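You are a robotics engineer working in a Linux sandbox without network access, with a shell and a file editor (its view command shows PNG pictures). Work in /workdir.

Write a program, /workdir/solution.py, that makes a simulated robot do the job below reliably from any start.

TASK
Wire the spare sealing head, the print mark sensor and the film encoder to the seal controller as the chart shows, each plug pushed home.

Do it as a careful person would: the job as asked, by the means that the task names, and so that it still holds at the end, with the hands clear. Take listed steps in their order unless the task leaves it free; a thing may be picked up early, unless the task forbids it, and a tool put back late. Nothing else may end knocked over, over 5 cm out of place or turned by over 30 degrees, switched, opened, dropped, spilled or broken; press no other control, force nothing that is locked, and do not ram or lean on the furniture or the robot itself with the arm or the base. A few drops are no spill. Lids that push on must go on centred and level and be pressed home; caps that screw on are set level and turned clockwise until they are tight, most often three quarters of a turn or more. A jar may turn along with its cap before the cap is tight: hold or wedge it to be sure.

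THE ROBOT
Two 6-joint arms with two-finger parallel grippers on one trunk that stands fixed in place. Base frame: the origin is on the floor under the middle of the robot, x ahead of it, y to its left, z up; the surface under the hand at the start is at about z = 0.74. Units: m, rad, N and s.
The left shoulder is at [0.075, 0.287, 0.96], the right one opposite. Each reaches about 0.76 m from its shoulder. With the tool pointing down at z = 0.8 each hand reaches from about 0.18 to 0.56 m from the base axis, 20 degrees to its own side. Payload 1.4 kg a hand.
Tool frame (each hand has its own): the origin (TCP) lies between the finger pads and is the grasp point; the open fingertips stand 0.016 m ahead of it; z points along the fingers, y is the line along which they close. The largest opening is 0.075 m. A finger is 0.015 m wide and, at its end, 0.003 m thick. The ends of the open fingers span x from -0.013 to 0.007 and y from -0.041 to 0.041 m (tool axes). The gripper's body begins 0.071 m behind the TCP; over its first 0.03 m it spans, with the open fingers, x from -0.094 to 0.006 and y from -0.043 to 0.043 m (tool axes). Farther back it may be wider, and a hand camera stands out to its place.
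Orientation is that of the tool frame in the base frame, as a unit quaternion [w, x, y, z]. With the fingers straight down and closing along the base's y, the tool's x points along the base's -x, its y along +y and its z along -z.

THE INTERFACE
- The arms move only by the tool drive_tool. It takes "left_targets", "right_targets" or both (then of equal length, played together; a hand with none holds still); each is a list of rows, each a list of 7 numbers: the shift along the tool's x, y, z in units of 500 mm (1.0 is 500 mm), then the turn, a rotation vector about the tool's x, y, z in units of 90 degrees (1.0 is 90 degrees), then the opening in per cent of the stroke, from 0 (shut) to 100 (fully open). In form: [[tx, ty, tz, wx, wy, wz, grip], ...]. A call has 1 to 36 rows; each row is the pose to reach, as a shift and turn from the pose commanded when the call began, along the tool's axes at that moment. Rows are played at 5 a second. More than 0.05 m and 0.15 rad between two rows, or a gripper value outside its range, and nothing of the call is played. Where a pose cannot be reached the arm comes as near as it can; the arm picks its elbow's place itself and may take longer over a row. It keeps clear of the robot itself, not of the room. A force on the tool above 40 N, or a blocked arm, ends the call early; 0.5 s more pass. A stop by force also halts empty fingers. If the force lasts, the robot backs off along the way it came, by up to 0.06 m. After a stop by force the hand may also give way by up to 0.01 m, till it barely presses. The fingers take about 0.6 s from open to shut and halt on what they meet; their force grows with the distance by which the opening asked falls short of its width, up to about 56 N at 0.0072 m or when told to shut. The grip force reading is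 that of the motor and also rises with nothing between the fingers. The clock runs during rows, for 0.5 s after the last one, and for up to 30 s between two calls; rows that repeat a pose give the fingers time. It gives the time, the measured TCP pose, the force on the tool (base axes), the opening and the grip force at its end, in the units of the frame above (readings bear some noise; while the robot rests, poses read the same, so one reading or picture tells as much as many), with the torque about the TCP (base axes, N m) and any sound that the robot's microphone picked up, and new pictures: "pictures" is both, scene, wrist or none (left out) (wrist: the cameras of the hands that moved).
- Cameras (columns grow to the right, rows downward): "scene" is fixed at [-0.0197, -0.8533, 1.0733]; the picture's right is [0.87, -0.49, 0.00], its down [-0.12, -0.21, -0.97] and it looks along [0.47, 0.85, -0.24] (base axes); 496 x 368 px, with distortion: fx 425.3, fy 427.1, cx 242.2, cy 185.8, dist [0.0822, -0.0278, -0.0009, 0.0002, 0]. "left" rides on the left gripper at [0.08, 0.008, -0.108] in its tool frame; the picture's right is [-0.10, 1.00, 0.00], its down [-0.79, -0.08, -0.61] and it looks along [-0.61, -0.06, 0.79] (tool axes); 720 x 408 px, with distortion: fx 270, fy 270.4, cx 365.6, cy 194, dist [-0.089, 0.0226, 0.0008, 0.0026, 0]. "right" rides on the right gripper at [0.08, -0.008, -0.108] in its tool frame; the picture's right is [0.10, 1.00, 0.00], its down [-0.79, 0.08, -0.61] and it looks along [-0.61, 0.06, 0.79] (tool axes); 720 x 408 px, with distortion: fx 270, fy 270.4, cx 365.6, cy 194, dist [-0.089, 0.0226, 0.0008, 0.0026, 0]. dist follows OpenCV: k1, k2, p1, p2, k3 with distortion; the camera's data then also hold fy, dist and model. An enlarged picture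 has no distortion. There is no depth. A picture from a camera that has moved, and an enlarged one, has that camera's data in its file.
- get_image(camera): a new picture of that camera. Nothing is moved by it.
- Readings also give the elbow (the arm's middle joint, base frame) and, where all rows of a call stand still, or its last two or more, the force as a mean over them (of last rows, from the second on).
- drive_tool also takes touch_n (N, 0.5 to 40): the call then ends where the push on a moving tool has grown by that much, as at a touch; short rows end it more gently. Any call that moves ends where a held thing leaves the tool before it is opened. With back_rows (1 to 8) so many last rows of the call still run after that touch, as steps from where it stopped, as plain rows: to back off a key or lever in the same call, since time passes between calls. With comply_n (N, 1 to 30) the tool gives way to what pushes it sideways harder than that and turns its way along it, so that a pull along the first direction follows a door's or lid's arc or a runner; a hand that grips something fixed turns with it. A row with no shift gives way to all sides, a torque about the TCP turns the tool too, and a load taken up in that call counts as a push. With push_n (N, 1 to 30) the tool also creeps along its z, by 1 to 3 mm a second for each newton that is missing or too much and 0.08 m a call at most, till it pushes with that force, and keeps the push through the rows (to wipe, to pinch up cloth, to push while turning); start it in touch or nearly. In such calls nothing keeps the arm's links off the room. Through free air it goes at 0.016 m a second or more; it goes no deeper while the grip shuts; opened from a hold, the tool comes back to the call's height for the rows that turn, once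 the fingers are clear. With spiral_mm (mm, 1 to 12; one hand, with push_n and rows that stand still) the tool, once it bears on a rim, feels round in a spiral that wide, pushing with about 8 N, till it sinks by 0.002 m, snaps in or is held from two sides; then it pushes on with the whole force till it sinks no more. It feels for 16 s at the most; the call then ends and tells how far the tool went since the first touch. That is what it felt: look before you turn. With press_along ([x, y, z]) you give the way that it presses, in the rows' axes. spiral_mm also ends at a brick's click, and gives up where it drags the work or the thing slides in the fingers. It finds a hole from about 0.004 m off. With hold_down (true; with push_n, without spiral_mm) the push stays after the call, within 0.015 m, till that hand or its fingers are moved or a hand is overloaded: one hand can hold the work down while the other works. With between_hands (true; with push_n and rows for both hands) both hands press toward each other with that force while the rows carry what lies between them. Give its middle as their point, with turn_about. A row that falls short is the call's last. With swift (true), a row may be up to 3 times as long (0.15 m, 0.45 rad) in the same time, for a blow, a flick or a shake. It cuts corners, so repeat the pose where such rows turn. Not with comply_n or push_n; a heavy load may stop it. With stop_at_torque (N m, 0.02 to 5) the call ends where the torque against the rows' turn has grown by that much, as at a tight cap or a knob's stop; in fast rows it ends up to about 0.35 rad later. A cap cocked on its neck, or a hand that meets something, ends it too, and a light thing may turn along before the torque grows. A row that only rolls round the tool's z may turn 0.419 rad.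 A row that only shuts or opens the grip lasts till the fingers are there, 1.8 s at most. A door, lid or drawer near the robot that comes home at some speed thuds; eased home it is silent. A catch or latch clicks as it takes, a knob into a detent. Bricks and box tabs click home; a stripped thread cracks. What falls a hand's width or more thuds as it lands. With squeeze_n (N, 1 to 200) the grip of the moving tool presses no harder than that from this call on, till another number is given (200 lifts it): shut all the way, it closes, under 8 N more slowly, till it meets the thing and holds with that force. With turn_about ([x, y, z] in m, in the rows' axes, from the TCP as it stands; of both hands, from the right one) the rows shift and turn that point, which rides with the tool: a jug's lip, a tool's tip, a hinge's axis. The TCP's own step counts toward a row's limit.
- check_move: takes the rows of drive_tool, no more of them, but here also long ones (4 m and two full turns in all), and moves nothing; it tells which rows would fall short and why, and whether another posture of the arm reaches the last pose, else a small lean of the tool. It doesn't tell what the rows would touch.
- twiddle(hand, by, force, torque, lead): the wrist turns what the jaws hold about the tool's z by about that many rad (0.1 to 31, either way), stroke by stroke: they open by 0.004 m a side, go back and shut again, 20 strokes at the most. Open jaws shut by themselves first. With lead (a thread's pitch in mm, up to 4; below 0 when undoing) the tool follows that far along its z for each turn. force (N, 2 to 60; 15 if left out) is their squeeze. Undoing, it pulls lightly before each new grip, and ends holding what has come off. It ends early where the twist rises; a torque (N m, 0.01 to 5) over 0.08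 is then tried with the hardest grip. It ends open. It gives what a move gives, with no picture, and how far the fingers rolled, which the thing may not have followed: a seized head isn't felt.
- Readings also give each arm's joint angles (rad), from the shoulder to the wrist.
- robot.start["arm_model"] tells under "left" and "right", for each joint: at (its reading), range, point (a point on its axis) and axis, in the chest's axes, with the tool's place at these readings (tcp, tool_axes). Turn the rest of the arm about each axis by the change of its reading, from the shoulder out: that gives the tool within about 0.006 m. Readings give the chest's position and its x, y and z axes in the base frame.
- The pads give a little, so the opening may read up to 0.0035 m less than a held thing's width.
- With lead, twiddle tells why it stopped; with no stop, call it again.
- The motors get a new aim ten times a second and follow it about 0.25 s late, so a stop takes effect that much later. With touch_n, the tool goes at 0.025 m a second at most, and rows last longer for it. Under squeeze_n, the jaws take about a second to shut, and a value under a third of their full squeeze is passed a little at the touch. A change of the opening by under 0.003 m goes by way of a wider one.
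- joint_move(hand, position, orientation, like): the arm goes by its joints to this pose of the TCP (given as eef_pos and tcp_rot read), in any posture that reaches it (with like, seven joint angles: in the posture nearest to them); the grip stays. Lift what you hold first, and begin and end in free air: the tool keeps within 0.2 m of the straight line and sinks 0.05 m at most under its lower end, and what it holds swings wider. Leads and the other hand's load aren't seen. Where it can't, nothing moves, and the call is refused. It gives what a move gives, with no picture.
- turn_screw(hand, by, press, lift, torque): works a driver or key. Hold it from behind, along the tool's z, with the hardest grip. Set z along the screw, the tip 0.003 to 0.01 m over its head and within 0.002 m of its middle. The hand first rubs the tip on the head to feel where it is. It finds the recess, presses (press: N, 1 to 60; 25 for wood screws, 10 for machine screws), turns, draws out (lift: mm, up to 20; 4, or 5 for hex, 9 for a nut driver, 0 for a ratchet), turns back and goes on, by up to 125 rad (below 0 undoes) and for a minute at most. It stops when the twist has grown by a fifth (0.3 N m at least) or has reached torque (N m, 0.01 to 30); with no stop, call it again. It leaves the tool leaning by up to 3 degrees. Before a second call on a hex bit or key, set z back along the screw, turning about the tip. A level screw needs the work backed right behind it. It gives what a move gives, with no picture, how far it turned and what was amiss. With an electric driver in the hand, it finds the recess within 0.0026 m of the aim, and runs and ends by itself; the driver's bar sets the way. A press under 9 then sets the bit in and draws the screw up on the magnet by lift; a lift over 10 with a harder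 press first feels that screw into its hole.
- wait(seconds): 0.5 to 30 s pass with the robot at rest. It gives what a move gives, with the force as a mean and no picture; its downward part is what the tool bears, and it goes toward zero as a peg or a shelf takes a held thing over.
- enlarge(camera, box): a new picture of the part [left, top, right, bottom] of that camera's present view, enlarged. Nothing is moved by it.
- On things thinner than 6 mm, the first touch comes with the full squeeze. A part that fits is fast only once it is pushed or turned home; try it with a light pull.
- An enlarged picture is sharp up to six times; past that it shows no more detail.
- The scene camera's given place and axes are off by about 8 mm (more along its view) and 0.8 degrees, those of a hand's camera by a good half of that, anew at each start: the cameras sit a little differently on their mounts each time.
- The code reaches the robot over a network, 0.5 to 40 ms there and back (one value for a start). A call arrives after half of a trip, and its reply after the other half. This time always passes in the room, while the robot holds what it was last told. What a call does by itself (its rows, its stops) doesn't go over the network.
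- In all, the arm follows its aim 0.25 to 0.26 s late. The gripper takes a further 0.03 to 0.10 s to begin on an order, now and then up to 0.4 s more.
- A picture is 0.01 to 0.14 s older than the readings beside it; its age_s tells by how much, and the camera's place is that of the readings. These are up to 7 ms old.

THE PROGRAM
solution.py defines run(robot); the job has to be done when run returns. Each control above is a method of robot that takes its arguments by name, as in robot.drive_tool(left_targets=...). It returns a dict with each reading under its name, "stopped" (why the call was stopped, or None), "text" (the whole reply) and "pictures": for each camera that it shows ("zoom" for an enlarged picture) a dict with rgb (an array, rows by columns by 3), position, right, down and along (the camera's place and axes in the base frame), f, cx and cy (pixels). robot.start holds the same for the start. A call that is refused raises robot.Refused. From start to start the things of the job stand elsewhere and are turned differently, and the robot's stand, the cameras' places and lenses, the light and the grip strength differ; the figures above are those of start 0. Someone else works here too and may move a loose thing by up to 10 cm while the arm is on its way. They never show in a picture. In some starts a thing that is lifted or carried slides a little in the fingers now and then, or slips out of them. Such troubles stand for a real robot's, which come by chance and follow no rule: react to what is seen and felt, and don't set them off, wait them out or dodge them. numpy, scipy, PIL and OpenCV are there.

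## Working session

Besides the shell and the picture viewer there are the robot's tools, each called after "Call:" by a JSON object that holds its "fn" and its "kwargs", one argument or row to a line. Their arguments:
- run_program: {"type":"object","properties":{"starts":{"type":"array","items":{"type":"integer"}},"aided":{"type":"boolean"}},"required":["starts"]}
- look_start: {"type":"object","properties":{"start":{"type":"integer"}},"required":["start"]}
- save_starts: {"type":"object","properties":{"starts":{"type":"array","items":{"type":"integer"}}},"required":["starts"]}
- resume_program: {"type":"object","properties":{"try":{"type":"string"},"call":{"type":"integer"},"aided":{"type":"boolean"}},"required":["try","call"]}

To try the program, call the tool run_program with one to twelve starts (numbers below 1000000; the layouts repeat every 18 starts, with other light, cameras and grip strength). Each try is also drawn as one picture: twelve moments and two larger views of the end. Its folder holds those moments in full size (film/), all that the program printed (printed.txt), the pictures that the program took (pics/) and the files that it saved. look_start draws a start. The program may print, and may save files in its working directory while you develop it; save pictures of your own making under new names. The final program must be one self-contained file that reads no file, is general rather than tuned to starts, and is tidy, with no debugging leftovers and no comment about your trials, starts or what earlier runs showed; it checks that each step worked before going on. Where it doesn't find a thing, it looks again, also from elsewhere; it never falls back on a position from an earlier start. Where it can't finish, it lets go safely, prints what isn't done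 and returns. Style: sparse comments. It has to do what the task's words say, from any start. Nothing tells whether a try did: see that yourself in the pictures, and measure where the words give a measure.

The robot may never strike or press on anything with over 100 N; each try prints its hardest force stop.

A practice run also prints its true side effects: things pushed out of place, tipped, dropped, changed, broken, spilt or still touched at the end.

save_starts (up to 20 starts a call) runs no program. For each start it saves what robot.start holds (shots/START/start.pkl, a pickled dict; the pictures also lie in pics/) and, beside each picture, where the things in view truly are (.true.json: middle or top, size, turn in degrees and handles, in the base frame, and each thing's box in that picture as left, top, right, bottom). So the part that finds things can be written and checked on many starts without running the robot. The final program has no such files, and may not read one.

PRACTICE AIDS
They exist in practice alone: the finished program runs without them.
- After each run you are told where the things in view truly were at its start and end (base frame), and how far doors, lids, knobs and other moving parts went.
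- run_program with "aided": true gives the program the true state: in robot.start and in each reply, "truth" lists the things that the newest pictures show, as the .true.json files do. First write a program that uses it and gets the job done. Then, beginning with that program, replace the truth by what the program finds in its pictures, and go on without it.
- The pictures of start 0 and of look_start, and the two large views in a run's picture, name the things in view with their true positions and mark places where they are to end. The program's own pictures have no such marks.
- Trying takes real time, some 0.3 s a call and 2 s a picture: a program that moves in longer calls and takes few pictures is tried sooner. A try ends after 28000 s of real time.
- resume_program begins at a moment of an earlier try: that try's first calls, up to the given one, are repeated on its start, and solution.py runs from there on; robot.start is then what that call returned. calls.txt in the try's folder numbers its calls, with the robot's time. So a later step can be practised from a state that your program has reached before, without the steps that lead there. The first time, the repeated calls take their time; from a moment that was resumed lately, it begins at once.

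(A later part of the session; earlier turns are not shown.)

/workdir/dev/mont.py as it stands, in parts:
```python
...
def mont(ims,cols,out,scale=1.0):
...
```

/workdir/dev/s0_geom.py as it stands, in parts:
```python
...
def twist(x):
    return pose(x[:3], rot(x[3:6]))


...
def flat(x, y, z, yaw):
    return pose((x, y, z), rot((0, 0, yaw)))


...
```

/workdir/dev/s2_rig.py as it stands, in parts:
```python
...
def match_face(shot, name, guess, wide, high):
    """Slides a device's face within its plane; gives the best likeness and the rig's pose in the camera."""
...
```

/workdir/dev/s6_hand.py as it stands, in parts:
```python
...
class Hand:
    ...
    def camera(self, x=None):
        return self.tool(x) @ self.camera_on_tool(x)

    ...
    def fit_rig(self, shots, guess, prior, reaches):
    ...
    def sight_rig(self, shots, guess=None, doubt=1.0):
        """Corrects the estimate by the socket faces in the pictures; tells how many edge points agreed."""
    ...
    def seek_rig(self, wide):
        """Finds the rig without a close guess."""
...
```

```bash
cd /workdir/dev; cat s3_kin.py s4_fingers.py s6_hand.py
```

```text
# ---------------------------------------------------------------- arm kinematics

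JOINTS = [0, 1, 3, 4, 5, 6]


class Chain:
    def __init__(self, model, chest):
        self.at = np.array(model["at"])[JOINTS]
        self.limits = np.array(model["range"])[JOINTS]
        self.points = apply(chest, np.array(model["point"])[JOINTS])
        self.axes = unit(np.array(model["axis"])[JOINTS] @ chest[:3, :3].T)
        self.tool = chest @ pose(model["tcp"], Rotation.from_matrix(np.array(model["tool_axes"]).T).as_matrix())

    def forward(self, q):
        """The tool's pose, and each joint's point and axis."""
        T, points, axes = np.eye(4), np.zeros((6, 3)), np.zeros((6, 3))
        for i in range(6):
            points[i], axes[i] = apply(T, self.points[i]), T[:3, :3] @ self.axes[i]
            R = rot(self.axes[i] * (q[i] - self.at[i]))
            T = T @ pose(self.points[i] - R @ self.points[i], R)
        return T @ self.tool, points, axes

    def solve(self, target, q):
        """Joint angles for a tool pose and their least distance from a limit (below 0: out of reach)."""
        q = np.array(q, float)
        for _ in range(40):
            T, points, axes = self.forward(q)
            miss = np.r_[target[:3, 3] - T[:3, 3], 0.3 * rotvec(target[:3, :3] @ T[:3, :3].T)]
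            if np.linalg.norm(miss) < 2e-4:
                room = np.minimum(q - self.limits[:, 0], self.limits[:, 1] - q)
                return q, min(room.min(), (2.95 - q[2]) / 2)
            J = np.r_[np.cross(axes, T[:3, 3] - points).T, 0.3 * axes.T]
            step = np.linalg.solve(J.T @ J + 1e-5 * np.eye(6), J.T @ miss)
            q += step * min(1, 0.4 / np.abs(step).max())
            q[2] = np.clip(q[2], 0.1, 3.05)
        return q, -1 - np.linalg.norm(miss)

    def loads(self, q):
        """Rough torques of the arm's weight about its joints (N m)."""
        T, points, axes = self.forward(q)
        masses = ((1, 1.2, (points[1] + points[2]) / 2), (2, 1.0, (points[2] + points[3]) / 2),
                  (3, 0.4, points[4]), (5, 0.9, apply(T, (-0.04, 0, -0.12))))
        return np.array([sum(axes[i] @ np.cross(centre - points[i], (0, 0, -9.8 * mass))
                             for link, mass, centre in masses if link >= i) for i in range(6)])


# ---------------------------------------------------------------- the fingers in the picture

def on_finger(points, side, width):
    """Tool coordinates of (x, thickness, height over the tip) in mm."""
    x, thickness, height = np.array(points, float).T
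    return np.stack([x * MM, side * (width / 2 + thickness * MM), (16 - height) * MM], -1)


def finger_edges(width):
    lines = (((6, 3.1, 1.5), (6, 7.3, 25), 10, (0, 1, 0)), ((6, 7.9, 28), (6, 13.8, 42), 6, (0, 1, 0)),
             ((6, 1.4, 0), (6, 2.5, 0), 4, (0, 0, 1)), ((3, 0, 0.2), (-3, 0, 0.2), 5, (0, 0, 1)),
             ((-7, 0, 2), (-29, 0.7, 25), 12, (-1, 0, 0.7)))
    points, ways = [], []
    for side in (-1, 1):
        for a, b, count, outward in lines:
            line = on_finger(np.linspace(a, b, count), side, width)
            points.append(line)
            ways += [[unit(np.multiply(outward, (1.0, side, 1))), unit(line[1] - line[0])]] * count
    return np.vstack(points), np.array(ways)


FINGER = ((0, -6, 3.1), (26, -30, 7.5), (44, -46, 15), (87, -94, 40))


def gripper_parts(width):
    """Convex pieces of the gripper in the tool's frame."""
    parts = [np.array([(x, y, z) for x in (-0.094, 0.008) for y in (-0.052, 0.052) for z in (-0.068, -0.1)])]
    for side in (-1, 1):
        for pair in zip(FINGER, FINGER[1:]):
            corners = [(x, t, h) for h, front, thick in pair for x, t in ((6, 0), (6, thick), (front, 0), (front, 3))]
            parts.append(on_finger(corners, side, width))
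    return parts


def cover(shot, parts, grow):
    """A mask of convex parts given in the camera's axes."""
    mask = np.zeros(shot.rgb.shape[:2], np.uint8)
    for corners in parts:
        dense = (corners[:, None] + corners[None]).reshape(-1, 3) / 2
        dense = dense[dense[:, 2] > 0.02]
        if len(dense) > 2:
            cv2.fillConvexPoly(mask, cv2.convexHull(np.clip(shot.pixels(dense), -9e3, 9e3).astype(np.int32)), 1)
    return cv2.dilate(mask, np.ones((2 * grow + 1,) * 2, np.uint8))


def find_mount(wide, close, given, width):
    """The camera's true pose on the tool, from the fingers' outline; None if that is not seen."""
    points, ways = finger_edges(width)
    tool = inv(given)
    seen, turned = apply(tool, points), ways @ tool[:3, :3].T
    brighter = np.full((len(points), 3), 3 ** -0.5)
    normal = wide.find_edges(seen, turned, brighter, 1, 0)[1]
    steps = np.arange(-18, 19) * MM
    shifts = np.stack(np.meshgrid(steps[3:-3], steps[3:-3], steps[::2]), -1).reshape(-1, 3)
    at, grey = wide.pixels(seen + shifts[:, None]), np.log(wide.image.mean(2) + 20)
    contrast = np.minimum(wide.sample(at + 1.5 * normal, grey) - wide.sample(at - 1.5 * normal, grey), 0.6)
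    start = np.r_[shifts[contrast.mean(1).argmax()] @ tool[:3, :3], 0, 0, 0]

    def measure(x, reach):
        T = tool @ twist(x)
        found, across, size = close.find_edges(apply(T, points), ways @ T[:3, :3].T, brighter, reach, 0.1)
        return (lambda x: np.sum((close.pixels(apply(tool @ twist(x), points)) - found) * across, 1),
                np.minimum(size / 0.25, 1))

    x, _, misses = fit_edges(measure, np.diag([0.006 ** 2] * 3 + [0.006 ** 2] * 3), (6, 4, 3, 2), start)
    if min(np.mean(np.abs(half) < 0.7) for half in np.split(misses, 2)) < 0.3:
        return None
    return inv(tool @ twist(x))


# ---------------------------------------------------------------- a hand and what is known of its errors

# A hand's errors: joint offsets, give under the arm's weight, the camera's turn, and slack that changes with motion.
SLACK = 0.22 * DEG
ERROR_SPREAD = np.r_[np.array([1.5, 1.5, 1.5, 3.5, 3.5, 3.5, 0.15, 0.15, 0.5, 0.4, 0.4, 0.4]) * DEG, [SLACK] * 6]


class Estimate:
    """A Kalman filter of the rig's place (x, y, yaw) and both hands' errors."""

    def __init__(self):
        self.x = np.r_[0.5, 0, 0, np.zeros(36)]
        self.P = np.diag(np.r_[0.1, 0.15, 0.3, ERROR_SPREAD, ERROR_SPREAD] ** 2)

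    def rig(self, x=None):
        x = self.x if x is None else x
        return flat(x[0], x[1], TABLE + SOCKET_Z * MM, x[2])

    def forget_slack(self, part, kept):
        keep = np.ones(len(self.x))
        keep[part.stop - 6:part.stop] = kept
        self.x, self.P = self.x * keep, self.P * np.outer(keep, keep) + np.diag((1 - keep ** 2) * SLACK ** 2)

    def update(self, predict, information, evidence):
        """Takes in a measurement of predict(x) in information form."""
        x, before = self.x.copy(), np.linalg.inv(self.P)
        for _ in range(3):
            y, J = jacobian(predict, x)
            H = before + J.T @ information @ J
            x = x + np.linalg.solve(H, J.T @ (evidence - information @ y) - before @ (x - self.x))
        self.x, self.P = x, np.linalg.inv(H)


class Hand:
    def __init__(self, robot, name, estimate):
        self.robot, self.name, self.estimate = robot, name, estimate
        self.side = 1 if name == "left" else -1
        self.part = slice(3, 21) if name == "left" else slice(21, 39)
        start = robot.start
        self.chain = Chain(start["arm_model"][name], pose(start["chest position"]))
        self.q = self.chain.at
        self.note(start)
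        self.given = self.mount = inv(self.read) @ Shot(start["pictures"][name]).read
        self.command, self.opening = self.read, 100.0

    def note(self, reply):
        w, x, y, z = reply[self.name + "_tcp_rot"]
        self.read = pose(reply[self.name + "_eef_pos"], Rotation.from_quat([x, y, z, w]).as_matrix())
        q = np.array(reply[self.name + "_joint angles"])[JOINTS]
        self.estimate.forget_slack(self.part, np.exp(-np.abs(q - self.q) / 0.15))
        self.q, self.width = q, reply[self.name + "_width"]
        self.force = np.array(reply[self.name + "_force"])

    def bend(self, q, x=None, slack=1.0):
        """What turns a pose as read at these joint angles into the true one."""
        e = (self.estimate.x if x is None else x)[self.part]
        extra = e[:6] + slack * e[12:]
        extra[1:4] += e[6:9] * self.chain.loads(q)[1:4]
        return self.chain.forward(q + extra)[0] @ inv(self.chain.forward(q)[0])

    def tool(self, x=None):
        return self.bend(self.q, x) @ self.read

    def camera_on_tool(self, x=None):
        return pose(turn=rot((self.estimate.x if x is None else x)[self.part][9:12])) @ self.mount

    def camera(self, x=None):
        return self.tool(x) @ self.camera_on_tool(x)

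    def reading_for(self, target):
        """The reading at which the tool is truly at the target, the joint angles there and their room."""
        q, wanted = self.q, target
        for _ in range(2):
            q, room = self.chain.solve(wanted, q)
            if room < -0.9:
                break
            wanted = inv(self.bend(q, slack=np.exp(-np.abs(q - self.q) / 0.15))) @ target
        return wanted, q, room

    # ------------------------------------------------------------ moving

    def drive(self, rows, **options):
        reply = self.robot.drive_tool(**{self.name + "_targets": [[float(v) for v in row] for row in rows]}, **options)
        self.note(reply)
        return reply

    def row(self, target):
        shift, turn = np.split(untwist(inv(self.command) @ target), 2)
        return [*(shift / 0.5), *(turn / (np.pi / 2)), self.opening]

    def follow(self, poses, step=0.04, turn=0.12, rest=1, **options):
        """Commands the tool along straight lines through poses given as readings."""
        path, last = [], self.command
        for target in poses:
            change = untwist(inv(last) @ target)
            count = int(max(np.linalg.norm(change[:3]) / step, np.linalg.norm(change[3:]) / turn)) + 1
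            path += [last @ twist(change * k / count) for k in range(1, count + 1)]
            last = target
        path += [last] * rest
        for first in range(0, len(path), 24):
            piece = path[first:first + 24]
            reply = self.drive([self.row(T) for T in piece], **options)
            self.command = self.read if reply["stopped"] else piece[-1]
            if reply["stopped"]:
                break
        return reply

    def go(self, *targets, **options):
        return self.follow([self.reading_for(T)[0] for T in targets], **options)

    # ------------------------------------------------------------ looking

    def shot(self, picture):
        shot = Shot(picture)
        shot.hidden = cover(shot, [apply(inv(self.mount), part) for part in gripper_parts(self.width)], 3)
        return shot

    def look(self):
        shot = self.shot(self.robot.get_image(camera=self.name)["pictures"][self.name])
        self.read = shot.read @ inv(self.given)
        return shot

    def zoom(self, wide, point, times):
        """An enlarged picture round a point given in the camera's axes."""
        size = wide.size / times
        corner = np.clip(wide.pixels(np.asarray(point)) - size / 2, 0, wide.size - size)
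        box = [int(round(v)) for v in (*corner, *(corner + size))]
        return self.shot(self.robot.enlarge(camera=self.name, box=box)["pictures"]["zoom"])

    def rig_seen(self, x=None):
        return inv(self.camera(x)) @ self.estimate.rig(x)

    def fit_rig(self, shots, guess, prior, reaches):
        def measure(x, reach):
            T = guess @ twist(x)
            found = [shot.find_edges(apply(T, FACE_POINTS), FACE_WAYS @ T[:3, :3].T, FACE_STEPS, reach, FACE_LEAST)
                     for shot in shots]

            def residuals(x):
                points = apply(guess @ twist(x), FACE_POINTS)
                return np.hstack([np.sum((s.pixels(points) - f[0]) * f[1], 1) for s, f in zip(shots, found)])
            return residuals, np.hstack([np.minimum(f[2] / 0.2, 1) for f in found])

        x, covariance, misses = fit_edges(measure, prior, reaches)
        return x, covariance, np.sum(np.abs(misses) < 0.6), np.sum(np.isfinite(misses))

    def sight_rig(self, shots, guess=None, doubt=1.0):
        """Corrects the estimate by the socket faces in the pictures; tells how many edge points agreed."""
        self.estimate.forget_slack(self.part, 0.9)
        if guess is None:
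            guess = self.rig_seen()
            J = jacobian(lambda x: untwist(inv(guess) @ self.rig_seen(x)), self.estimate.x)[1]
            prior = doubt ** 2 * (J @ self.estimate.P @ J.T + np.diag([3e-4 ** 2] * 3 + [1e-3 ** 2] * 3))
        else:
            prior = np.diag([0.02 ** 2] * 3 + [0.1 ** 2] * 3)
        best = None
        for reaches in ((3, 2, 2), (7, 5, 3, 2, 2), (12, 9, 6, 4, 3, 2, 2)):
            fit = self.fit_rig(shots, guess, prior, reaches)
            best = fit if best is None or fit[2] > best[2] else best
            if best[2] > 0.85 * best[3]:
                break
        x, covariance, agreed, found = best
        if agreed < max(40, 0.62 * found):
            return 0
        H = np.linalg.inv(covariance)
        self.estimate.update(lambda x: untwist(inv(guess) @ self.rig_seen(x)), H - np.linalg.inv(prior), H @ x)
        return agreed

    def seek_rig(self, wide):
        """Finds the rig without a close guess."""
        seen, middle = inv(self.camera()), self.estimate.rig()
        name = "head" if self.side > 0 else "encoder"
        y = DEVICES[name]["y"] * MM
        matches = [match_face(wide, name, seen @ flat(x, middle[1, 3] + y, middle[2, 3], yaw) @ pose((0, -y, 0)), 90, 35)
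                   for x in 0.25 + 0.18 * 1.07 ** np.arange(11) for yaw in np.arange(-18, 19, 6) * DEG]
        for _, guess in sorted(matches, key=lambda m: -m[0])[:4]:
            pivot = pose((0, y, 0))
            _, guess = max((match_face(wide, "controller", guess @ pivot @ twist((0, 0, 0, roll, 0, yaw)) @ inv(pivot), 15, 6)
                            for yaw in np.arange(-10, 11, 2.5) * DEG for roll in (-0.05, 0, 0.05)), key=lambda m: m[0])
            if self.sight_rig([wide], guess) > 0:
                return True
        return False
```

```bash
cd /workdir/dev; cat lib.py replay.py base.py t10.py t2.py mont.py
```

```text
import glob,pickle,os
_d=os.path.dirname(os.path.abspath(__file__))
for _f in sorted(glob.glob(_d+'/s[0-9]_*.py')): exec(compile(open(_f).read(),_f,'exec'))
from mont import mont
np.set_printoptions(precision=3,suppress=True,linewidth=170)
def survey_log(i): return pickle.load(open(f'/workdir/runs/{"005" if i<9 else "006"}_start{i}/log.pkl','rb'))
def draw(shot,pts,cols=None,k=1,flip=True):
    im=cv2.resize(shot.rgb[...,::-1],None,fx=k,fy=k,interpolation=cv2.INTER_CUBIC).copy()
    for i,p in enumerate(pts):
        q=((p+0.5)*k-0.5)
        if np.all(np.abs(q)<1e4): cv2.circle(im,(int(round(q[0])),int(round(q[1]))),1 if k>1 else 0,(0,255,0) if cols is None else cols[i],-1)
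    return np.ascontiguousarray(im[::-1,::-1]) if flip else im
from lib import *
class Fake:
    def __init__(s,start): s.start=start
import pickle, time
import numpy as np, cv2
from scipy.spatial.transform import Rotation as Rot

def quat2R(q): return Rot.from_quat([q[1],q[2],q[3],q[0]]).as_matrix()
def R2quat(R):
    q=Rot.from_matrix(R).as_quat(); return [float(q[3]),float(q[0]),float(q[1]),float(q[2])]
def rv(v): return Rot.from_rotvec(v).as_matrix()
def logR(R): return Rot.from_matrix(R).as_rotvec()
DOWN=np.diag([-1.,1,-1])
def toolR(yaw,tilt): return rv([0,0,np.radians(yaw)])@rv([0,-np.radians(tilt),0])@DOWN
LOG=[]
class Bot:
    def __init__(s,robot):
        s.r=robot; s.last=dict(robot.start); s.cmd={}; s.grip={'left':100,'right':100}
        for h in ('left','right'): s.cmd[h]=s.pose(h)
        LOG.append(('start',{},robot.start))
    def pose(s,h): return np.array(s.last[h+'_eef_pos']),quat2R(s.last[h+'_tcp_rot'])
    def call(s,name,**k):
        o=getattr(s.r,name)(**k); s.last.update(o); LOG.append((name,k,o)); return o
    def goto(s,h,p,R,grip=None,step=0.04,astep=0.12,hold=0,**k):
        p=np.array(p,float)
        if grip is not None: s.grip[h]=grip
        while True:
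            p0,R0=s.cmd[h]
            d=R0.T@(p-p0); w=logR(R0.T@R)
            n=int(max(1,np.ceil(np.linalg.norm(d)/step),np.ceil(np.linalg.norm(w)/astep)))
            m=min(n,36-hold)
            rows=[[*(d*i/n/0.5),*(w*i/n/(np.pi/2)),s.grip[h]] for i in range(1,m+1)]
            rows+=[rows[-1]]*hold
            rows=[[float(x) for x in r] for r in rows]
            o=s.call('drive_tool',**{h+'_targets':rows},**k)
            s.cmd[h]=(p0+R0@d*m/n,R0@rv(w*m/n))
            if m==n or o['stopped']: break
        pm,Rm=s.pose(h)
        print(h,'t=%.1f'%o['time'],'cmd',np.round(s.cmd[h][0],4),'err mm',np.round((pm-s.cmd[h][0])*1e3,1),'deg',np.round(np.degrees(logR(Rm@s.cmd[h][1].T)),1),'F',o[h+'_force'],'w',o[h+'_width'],o['stopped'] or '')
        return o
    def pic(s,cam): return s.call('get_image',camera=cam)
    def zoom(s,cam,box): return s.call('enlarge',camera=cam,box=[int(b) for b in box])
def save(): pickle.dump(LOG,open('log.pkl','wb'))
def proj(pic,P):
    P=np.atleast_2d(P)-pic['position']
    c=np.stack([P@pic['right'],P@pic['down'],P@pic['along']],1)
    x,y=c[:,0]/c[:,2],c[:,1]/c[:,2]
    if pic.get('dist') is not None:
        k1,k2,p1,p2,k3=pic['dist']; r=x*x+y*y; g=1+k1*r+k2*r*r+k3*r**3
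        x,y=x*g+2*p1*x*y+p2*(r+2*x*x),y*g+p1*(r+2*y*y)+2*p2*x*y
    return np.stack([pic['f']*x+pic['cx'],pic.get('fy',pic['f'])*y+pic['cy']],1)
def zoom_at(b,cam,pic,P,k):
    H,W=pic['rgb'].shape[:2]; u,v=proj(pic,P)[0]; w,h=W/k,H/k
    u=np.clip(u-w/2,0,W-w); v=np.clip(v-h/2,0,H-h)
    return b.zoom(cam,[u,v,u+w,v+h])
def goto2(b,tg,grip=None,**k):
    rows={}; n=1
    for h,(p,R) in tg.items():
        p0,R0=b.cmd[h]; d=R0.T@(np.array(p)-p0); w=logR(R0.T@R); rows[h]=(d,w)
        n=int(max(n,np.ceil(np.linalg.norm(d)/0.04),np.ceil(np.linalg.norm(w)/0.12)))
        if grip is not None: b.grip[h]=grip
        b.cmd[h]=(np.array(p),R)
    return b.call('drive_tool',**{h+'_targets':[[float(x) for x in (*(d*min(i,n)/n/0.5),*(w*min(i,n)/n/(np.pi/2)),b.grip[h])] for i in range(1,n+3)] for h,(d,w) in rows.items()},**k)
from replay import *
import time
for i in range(18):
    L=survey_log(i); est=Estimate(); t0=time.time(); txt=''
    for j,h in enumerate(HANDS):
        H=Hand(Fake(L[0][2]),h,est); o=L[1][2]; H.note(o)
        w=Shot(dict(o['pictures'][h],rgb=np.max([L[k][2]['pictures'][h]['rgb'] for k in (0,1,4)],0)))
        H.mount=find_mount(w,Shot(L[2+j][2]['pictures']['zoom']),H.given,H.width)
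        H.note(L[4][2]); s=H.shot(L[4][2]['pictures'][h]); ok=H.seek_rig(s); n=H.sight_rig([s,H.shot(L[5+j][2]['pictures']['zoom'])])
        H.note(L[1][2]); s=H.shot(L[1][2]['pictures'][h]); a=H.tool(); n2=H.sight_rig([s]); d=untwist(inv(a)@H.tool())
        H.note(L[0][2]); s=H.shot(L[0][2]['pictures'][h]); a=H.tool(); n3=H.sight_rig([s]); d3=untwist(inv(a)@H.tool())
        txt+=f' {ok} {n} {n2} {np.linalg.norm(d[:3])*1e3:.1f} {n3} {np.linalg.norm(d3[:3])*1e3:.1f} {np.round(est.x[H.part][:6]/DEG,1)}'
    print(i,'%.0fs'%(time.time()-t0),est.x[:2],round(est.x[2]/DEG,1),txt)
    pickle.dump(est.x,open(f'est{i}.pkl','wb'))
from lib import *
import time
ROW={'head':0.245,'controller':0,'sensor':-0.205,'encoder':-0.295}
def fit_dev(s,T,devs,prior,reaches):
    # T: rig in camera ; devs name->pose in rig
    names=list(devs)
    def pts(x):
        A=T@twist(x[:6]); return [A@devs[n]@(flat(x[6+3*i],x[7+3*i],0,x[8+3*i])) for i,n in enumerate(names)]
    def measure(x,reach):
        Ts=pts(x)
        P=np.vstack([apply(t,FACES[n][0]) for t,n in zip(Ts,names)]); D=np.vstack([FACES[n][1]@t[:3,:3].T for t,n in zip(Ts,names)])
        found,normal,size=s.find_edges(P,D,np.vstack([FACES[n][2] for n in names]),reach,np.hstack([FACES[n][3] for n in names]))
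        measure.found=found
        return (lambda x:np.sum((s.pixels(np.vstack([apply(t,FACES[n][0]) for t,n in zip(pts(x),names)]))-found)*normal,1)),np.minimum(size/0.25,1)
    x,C,r=fit_edges(measure,np.diag(np.array(prior)**2),reaches)
    return x,pts(x),r,measure.found
if __name__=='__main__':
  out=[];res={}
  for i in range(18):
    L=survey_log(i)
    for h in HANDS:
        s=Shot(L[4][2]['pictures'][h]); t0=time.time()
        best=max((match_face(s,'controller',inv(s.read)@flat(x,0,0.776,yaw*DEG),90,35) for x in 0.25+0.19*1.05**np.arange(14) for yaw in range(-18,19,3)),key=lambda m:m[0])
        x,Ts,r,f=fit_dev(s,best[1],{'controller':np.eye(4)},[.02]*3+[.1]*3+[1e-4]*3,(4,3,2))
        T=Ts[0]; devs={'controller':np.eye(4)}; sc=[]
        for n in ('head','sensor','encoder'):
            m=max((match_face(s,n,T@flat(dx,ROW[n],0,0),20,3) for dx in (-0.02,-0.01,0,0.01,0.02)),key=lambda m:m[0])
            sc.append(m[0])
            if m[0]>0.5: d=inv(T)@m[1]; devs[n]=flat(d[0,3],d[1,3],0,0)
        x,Ts,r,f=fit_dev(s,T,devs,[.02]*3+[.1]*3+[1e-5]*3+[.01,.01,.05]*(len(devs)-1),(4,3,2,2))
        W=s.read@Ts[0]; res[i,h]=Ts[0]
        print(i,h[0],'%.1fs %.2f'%(time.time()-t0,best[0]),np.round(sc,2),'in %.2f'%np.mean(abs(r)<0.7),W[:3,3],np.round(rotvec(W[:3,:3])/DEG,1),' | '.join('%s %.1f %.1f %.1f'%(n[0],*((inv(Ts[0])@t)[:2,3]*1e3),heading(inv(Ts[0])@t)/DEG) for n,t in list(zip(devs,Ts))[1:]))
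        if i in (0,10): out.append(draw(s,f[np.isfinite(r)],[(0,255,0) if abs(q)<0.7 else (0,0,255) for q in r[np.isfinite(r)]],2)[380:])
  mont(out,1,'../my/m.png'); pickle.dump(res,open('rig0.pkl','wb'))
import sys,cv2,numpy as np
def mont(ims,cols,out,scale=1.0):
    h=max(i.shape[0] for i in ims); w=max(i.shape[1] for i in ims)
    rows=-(-len(ims)//cols)
    M=np.zeros((rows*h,cols*w,3),np.uint8)
    for k,i in enumerate(ims):
        if i.ndim==2: i=np.dstack([i]*3)
        M[k//cols*h:k//cols*h+i.shape[0],k%cols*w:k%cols*w+i.shape[1]]=i
    if scale!=1: M=cv2.resize(M,None,fx=scale,fy=scale,interpolation=cv2.INTER_AREA)
    cv2.imwrite(out,M)
if __name__=='__main__':
    out,cols,scale=sys.argv[1],int(sys.argv[2]),float(sys.argv[3])
    ims=[]
    for f in sys.argv[4:]:
        i=cv2.imread(f)
        if i.shape[1]==720: i=np.ascontiguousarray(i[::-1,::-1])
        cv2.putText(i,f.split('/')[-1][:-4],(5,15),0,0.5,(0,255,255),1)
        ims.append(i)
    mont(ims,cols,out,scale)
```

```bash
cd /workdir/dev; python - <<'E'
s=open('s6_hand.py').read()
i=s.index("    def seek_rig")
s=s[:i]+'''    def seek_rig(self, wide):
        """Finds the rig without a close guess."""
        seen = inv(self.camera())
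        matches = [match_face(wide, "controller", seen @ flat(x, 0, TABLE + SOCKET_Z * MM, yaw), 90, 35)
                   for x in 0.25 + 0.19 * 1.05 ** np.arange(14) for yaw in np.arange(-18, 19, 3) * DEG]
        fits = []
        for _, guess in sorted(matches, key=lambda m: -m[0])[:5]:
            for half in (0.15, 0.25, 0.4):
                x, _, agreed, _ = self.fit_rig([wide], guess, LOOSE, (4, 3, 2), np.abs(FACE_POINTS[:, 1]) < half)
                guess = guess @ twist(x)
            fits.append((agreed, guess))
        agreed, guess = max(fits, key=lambda fit: fit[0])
        return agreed > 250 and self.sight_rig([wide], guess) > 0
'''
s=s.replace("def fit_rig(self, shots, guess, prior, reaches):","def fit_rig(self, shots, guess, prior, reaches, used=True):")
s=s.replace("np.hstack([np.minimum(f[2] / 0.2, 1) for f in found])","np.hstack([np.minimum(f[2] / 0.2, 1) * used for f in found])")
s=s.replace("prior = np.diag([0.02 ** 2] * 3 + [0.1 ** 2] * 3)","prior = LOOSE")
s=s.replace("\n\nclass Estimate","LOOSE = np.diag([0.02 ** 2] * 3 + [0.1 ** 2] * 3)\n\n\nclass Estimate",1).replace("6]\nLOOSE","6]\nLOOSE")
open('s6_hand.py','w').write(s)
E
sed -n 1,12p s6_hand.py; timeout 560 python t10.py
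```

```text
# ---------------------------------------------------------------- a hand and what is known of its errors

# A hand's errors: joint offsets, give under the arm's weight, the camera's turn, and slack that changes with motion.
SLACK = 0.22 * DEG
ERROR_SPREAD = np.r_[np.array([1.5, 1.5, 1.5, 3.5, 3.5, 3.5, 0.15, 0.15, 0.5, 0.4, 0.4, 0.4]) * DEG, [SLACK] * 6]
LOOSE = np.diag([0.02 ** 2] * 3 + [0.1 ** 2] * 3)


class Estimate:
    """A Kalman filter of the rig's place (x, y, yaw) and both hands' errors."""
0 20s [ 0.483 -0.06 ] 0.4  True 1034 487 5.7 418 2.1 [ 0.2 -0.4  0.7 -1.7  1.1  4.5] True 1226 470 3.1 446 0.4 [ 1.7 -0.1  0.1 -2.6  3.6 -1.7]
1 19s [ 0.466 -0.057] 0.4  True 1082 471 1.7 426 1.3 [-0.1  0.5  0.5  1.9  1.7 -0.8] True 1230 411 2.5 389 0.8 [ 0.3 -0.1  0.9  0.4 -0.6 -4.1]
2 19s [0.466 0.05 ] 1.1  True 1244 539 1.9 521 0.5 [-0.1  0.1  0.5  2.6  3.5 -2.3] True 1088 487 1.7 526 0.9 [ 1.7  0.1  0.2 -0.3  0.9  2.2]
3 19s [0.469 0.039] -0.2  True 1201 486 3.0 500 1.1 [-0.  -0.2  0.3  0.5  3.6  1.5] True 1127 489 4.2 469 0.9 [ 0.3 -0.   0.6  0.7  1.3  1.6]
4 20s [0.481 0.049] 1.2  True 1255 448 2.1 443 0.8 [-0.  -0.2  0.4 -0.5  2.1 -0. ] True 1103 444 1.2 482 0.7 [ 2.2 -0.6  0.4 -4.   1.9  0.4]
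5 19s [ 0.519 -0.019] -1.4  True 1365 421 3.6 462 1.0 [-0.  -0.1  0.2 -0.9  0.9 -2.7] True 1348 458 5.1 468 0.5 [-0.8  0.2  0.7  1.7  1.1  2. ]
6 21s [ 0.453 -0.118] -1.4  True 913 460 5.5 418 3.5 [ 0.2 -0.5  0.7  1.8  1.5  3.3] True 1251 567 4.6 446 1.6 [-1.4  0.   1.3  4.5 -0.9 -0.3]
7 19s [ 0.523 -0.024] -1.7  True 1348 392 4.9 397 0.7 [-0.   0.1  0.1 -2.2  0.5 -2.4] True 1371 426 2.4 399 0.5 [-1.   0.7  0.1  1.7  0.8 -5.2]
8 20s [ 0.47  -0.105] 1.0  True 951 486 1.6 392 1.9 [-0.2  0.1  0.7  2.1 -1.4 -0.5] True 1258 591 2.8 524 1.4 [ 1.3 -0.2  0.4 -0.3  1.3 -0.3]
9 20s [ 0.471 -0.071] -1.5  True 1104 496 2.0 411 2.2 [-0.   0.1 -0.  -1.2 -0.4  2.7] True 1268 431 2.3 441 0.4 [-0.8 -0.1  0.8  1.4  1.1 -2.6]
10 19s [0.484 0.012] -3.8  True 1281 614 2.1 548 0.9 [ 0.1 -0.3 -0.2 -6.6  2.1  0.5] True 1119 486 8.2 450 2.0 [-3.4  0.2  0.5  2.1  0.6 -2.5]
11 20s [0.479 0.   ] 1.5  True 1201 360 2.1 380 0.9 [-0.1  0.   0.4  0.3  1.  -2. ] True 1148 549 1.3 538 0.7 [ 1.9 -0.7  0.4 -3.5  1.6  3.8]
12 19s [ 0.527 -0.07 ] -0.8  True 1303 485 3.3 373 2.7 [-0.2 -0.1  0.3 -2.3 -2.   0.3] True 1333 437 2.9 402 0.7 [-0.3 -0.4  0.7 -0.7  2.1 -0.1]
13 20s [0.526 0.017] -2.7  True 1275 417 1.5 387 0.8 [-0.  -0.5  0.4 -4.1 -2.4  1.4] True 1266 432 3.6 359 2.4 [-2.4  0.3  0.5  2.4  1.2 -0.6]
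14 20s [ 0.519 -0.055] 0.6  True 1230 439 1.4 306 2.8 [-0.1 -0.3  0.9  1.3  0.5 -1.8] True 1297 393 2.0 379 1.8 [ 0.4 -0.3  0.8 -0.3  0.5  4. ]
15 18s [ 0.521 -0.063] -0.2  True 1223 478 1.5 426 1.5 [-0.   0.   0.4  0.2 -0.2  0.1] True 1310 430 1.9 426 1.5 [ 0.2  0.1  0.4  0.4  1.1 -2.2]
16 18s [0.469 0.049] 0.8  True 1289 442 3.1 422 1.2 [-0.1  0.   0.5  1.8  1.5 -0.1] True 1096 465 0.7 446 1.9 [ 0.2 -0.2  0.6 -0.2 -1.4  4.4]
17 21s [0.533 0.042] 0.5  True 1335 458 1.5 468 2.1 [-0.   0.2 -0.7 -0.8  0.4 -0.7] True 1298 495 1.0 475 0.9 [ 1.7 -0.4  0.3 -3.2  3.1 -0.5]
```

```bash
cd /workdir/dev; cat e2.py; python - <<'E'
from lib import *
L=pickle.load(open('/workdir/runs/004_start0/log.pkl','rb'))
for k,(n,a,r) in enumerate(L[-38:]):
    print(len(L)-38+k,n,list(r.get('pictures',{}).keys()),np.round(r.get('left_eef_pos',[0]),3))
Z=[r['pictures']['zoom']['rgb'][::-1,::-1,::-1] for n,a,r in L if 'zoom' in r.get('pictures',{})][-12:]
mont(Z,3,'../my/m.png',0.8)
E
```

```text
def run(robot):
    b=Bot(robot)
    try:
        b.goto('left',[0.3,0.4,0.98],toolR(0,0))
        sc=robot.start['pictures']['scene']
        p=np.array([0.33,-0.2,0.98]); d=p-sc['position']
        yaw=np.degrees(np.arctan2(d[1],d[0]))-90
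        o=b.goto('right',p,toolR(yaw,0),grip=20,pictures='both')
        zoom_at(b,'scene',o['pictures']['scene'],p+[0.02,0,0.05],3)
        zoom_at(b,'scene',o['pictures']['scene'],p+[0.02,0,0.02],6)
        b.goto('right',[0.3,-0.4,0.98],toolR(0,0),grip=100)
        for h,ys in (('left',(0.245,0.18,0.07,0.01)),('right',(-0.05,-0.11,-0.21,-0.285))):
            b.goto(h,[0.40,ys[0],0.86],toolR(0,30))
            for y in ys:
                for x,z,t,yaw in ((0.42,0.80,30,0),(0.38,0.83,15,20),(0.38,0.83,15,-20)):
                    S=np.array([0.485,y,0.772])
                    o=b.goto(h,[x,y-(0.485-x)*np.tan(np.radians(yaw)),z],toolR(yaw,t),pictures='wrist',hold=2)
                    zoom_at(b,h,o['pictures'][h],S+[0,0,0.005],3)
            b.goto(h,[0.3,0.4 if h=='left' else -0.4,0.98],toolR(0,0))
        for P in ([0.352,0.052,0.747],[0.442,0.065,0.747],[0.4,0.276,0.747],[0.302,0.294,0.748]):
            P=np.array(P)
            for yaw,t,d in ((0,0,[-0.0,0,0.06]),(0,30,[0.02,0,0.045]),(-70,20,[0.0,0,0.05])):
                o=b.goto('left',P+d,toolR(yaw,t),pictures='wrist',hold=2)
                zoom_at(b,'left',o['pictures']['left'],P,3)
    finally: save()
44 enlarge ['zoom'] [0]
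45 drive_tool ['right'] [0.3   0.399 0.98 ]
46 enlarge ['zoom'] [0]
47 drive_tool ['right'] [0.3   0.399 0.98 ]
48 enlarge ['zoom'] [0]
49 drive_tool ['right'] [0.3   0.399 0.98 ]
50 enlarge ['zoom'] [0]
51 drive_tool ['right'] [0.3   0.399 0.98 ]
52 enlarge ['zoom'] [0]
53 drive_tool ['right'] [0.3   0.399 0.98 ]
54 enlarge ['zoom'] [0]
55 drive_tool ['right'] [0.3   0.399 0.98 ]
56 enlarge ['zoom'] [0]
57 drive_tool [] [0.3   0.399 0.98 ]
58 drive_tool ['left'] [0.353 0.052 0.81 ]
59 enlarge ['zoom'] [0]
60 drive_tool ['left'] [0.371 0.053 0.79 ]
61 enlarge ['zoom'] [0]
62 drive_tool ['left'] [0.351 0.052 0.797]
63 enlarge ['zoom'] [0]
64 drive_tool ['left'] [0.441 0.064 0.808]
65 enlarge ['zoom'] [0]
66 drive_tool ['left'] [0.454 0.065 0.791]
67 enlarge ['zoom'] [0]
68 drive_tool ['left'] [0.444 0.085 0.796]
69 enlarge ['zoom'] [0]
70 drive_tool ['left'] [0.4   0.274 0.807]
71 enlarge ['zoom'] [0]
72 drive_tool ['left'] [0.42  0.276 0.791]
73 enlarge ['zoom'] [0]
74 drive_tool ['left'] [0.399 0.278 0.798]
75 enlarge ['zoom'] [0]
76 drive_tool ['left'] [0.303 0.293 0.806]
77 enlarge ['zoom'] [0]
78 drive_tool ['left'] [0.322 0.294 0.793]
79 enlarge ['zoom'] [0]
80 drive_tool ['left'] [0.302 0.296 0.798]
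81 enlarge ['zoom'] [0]
```

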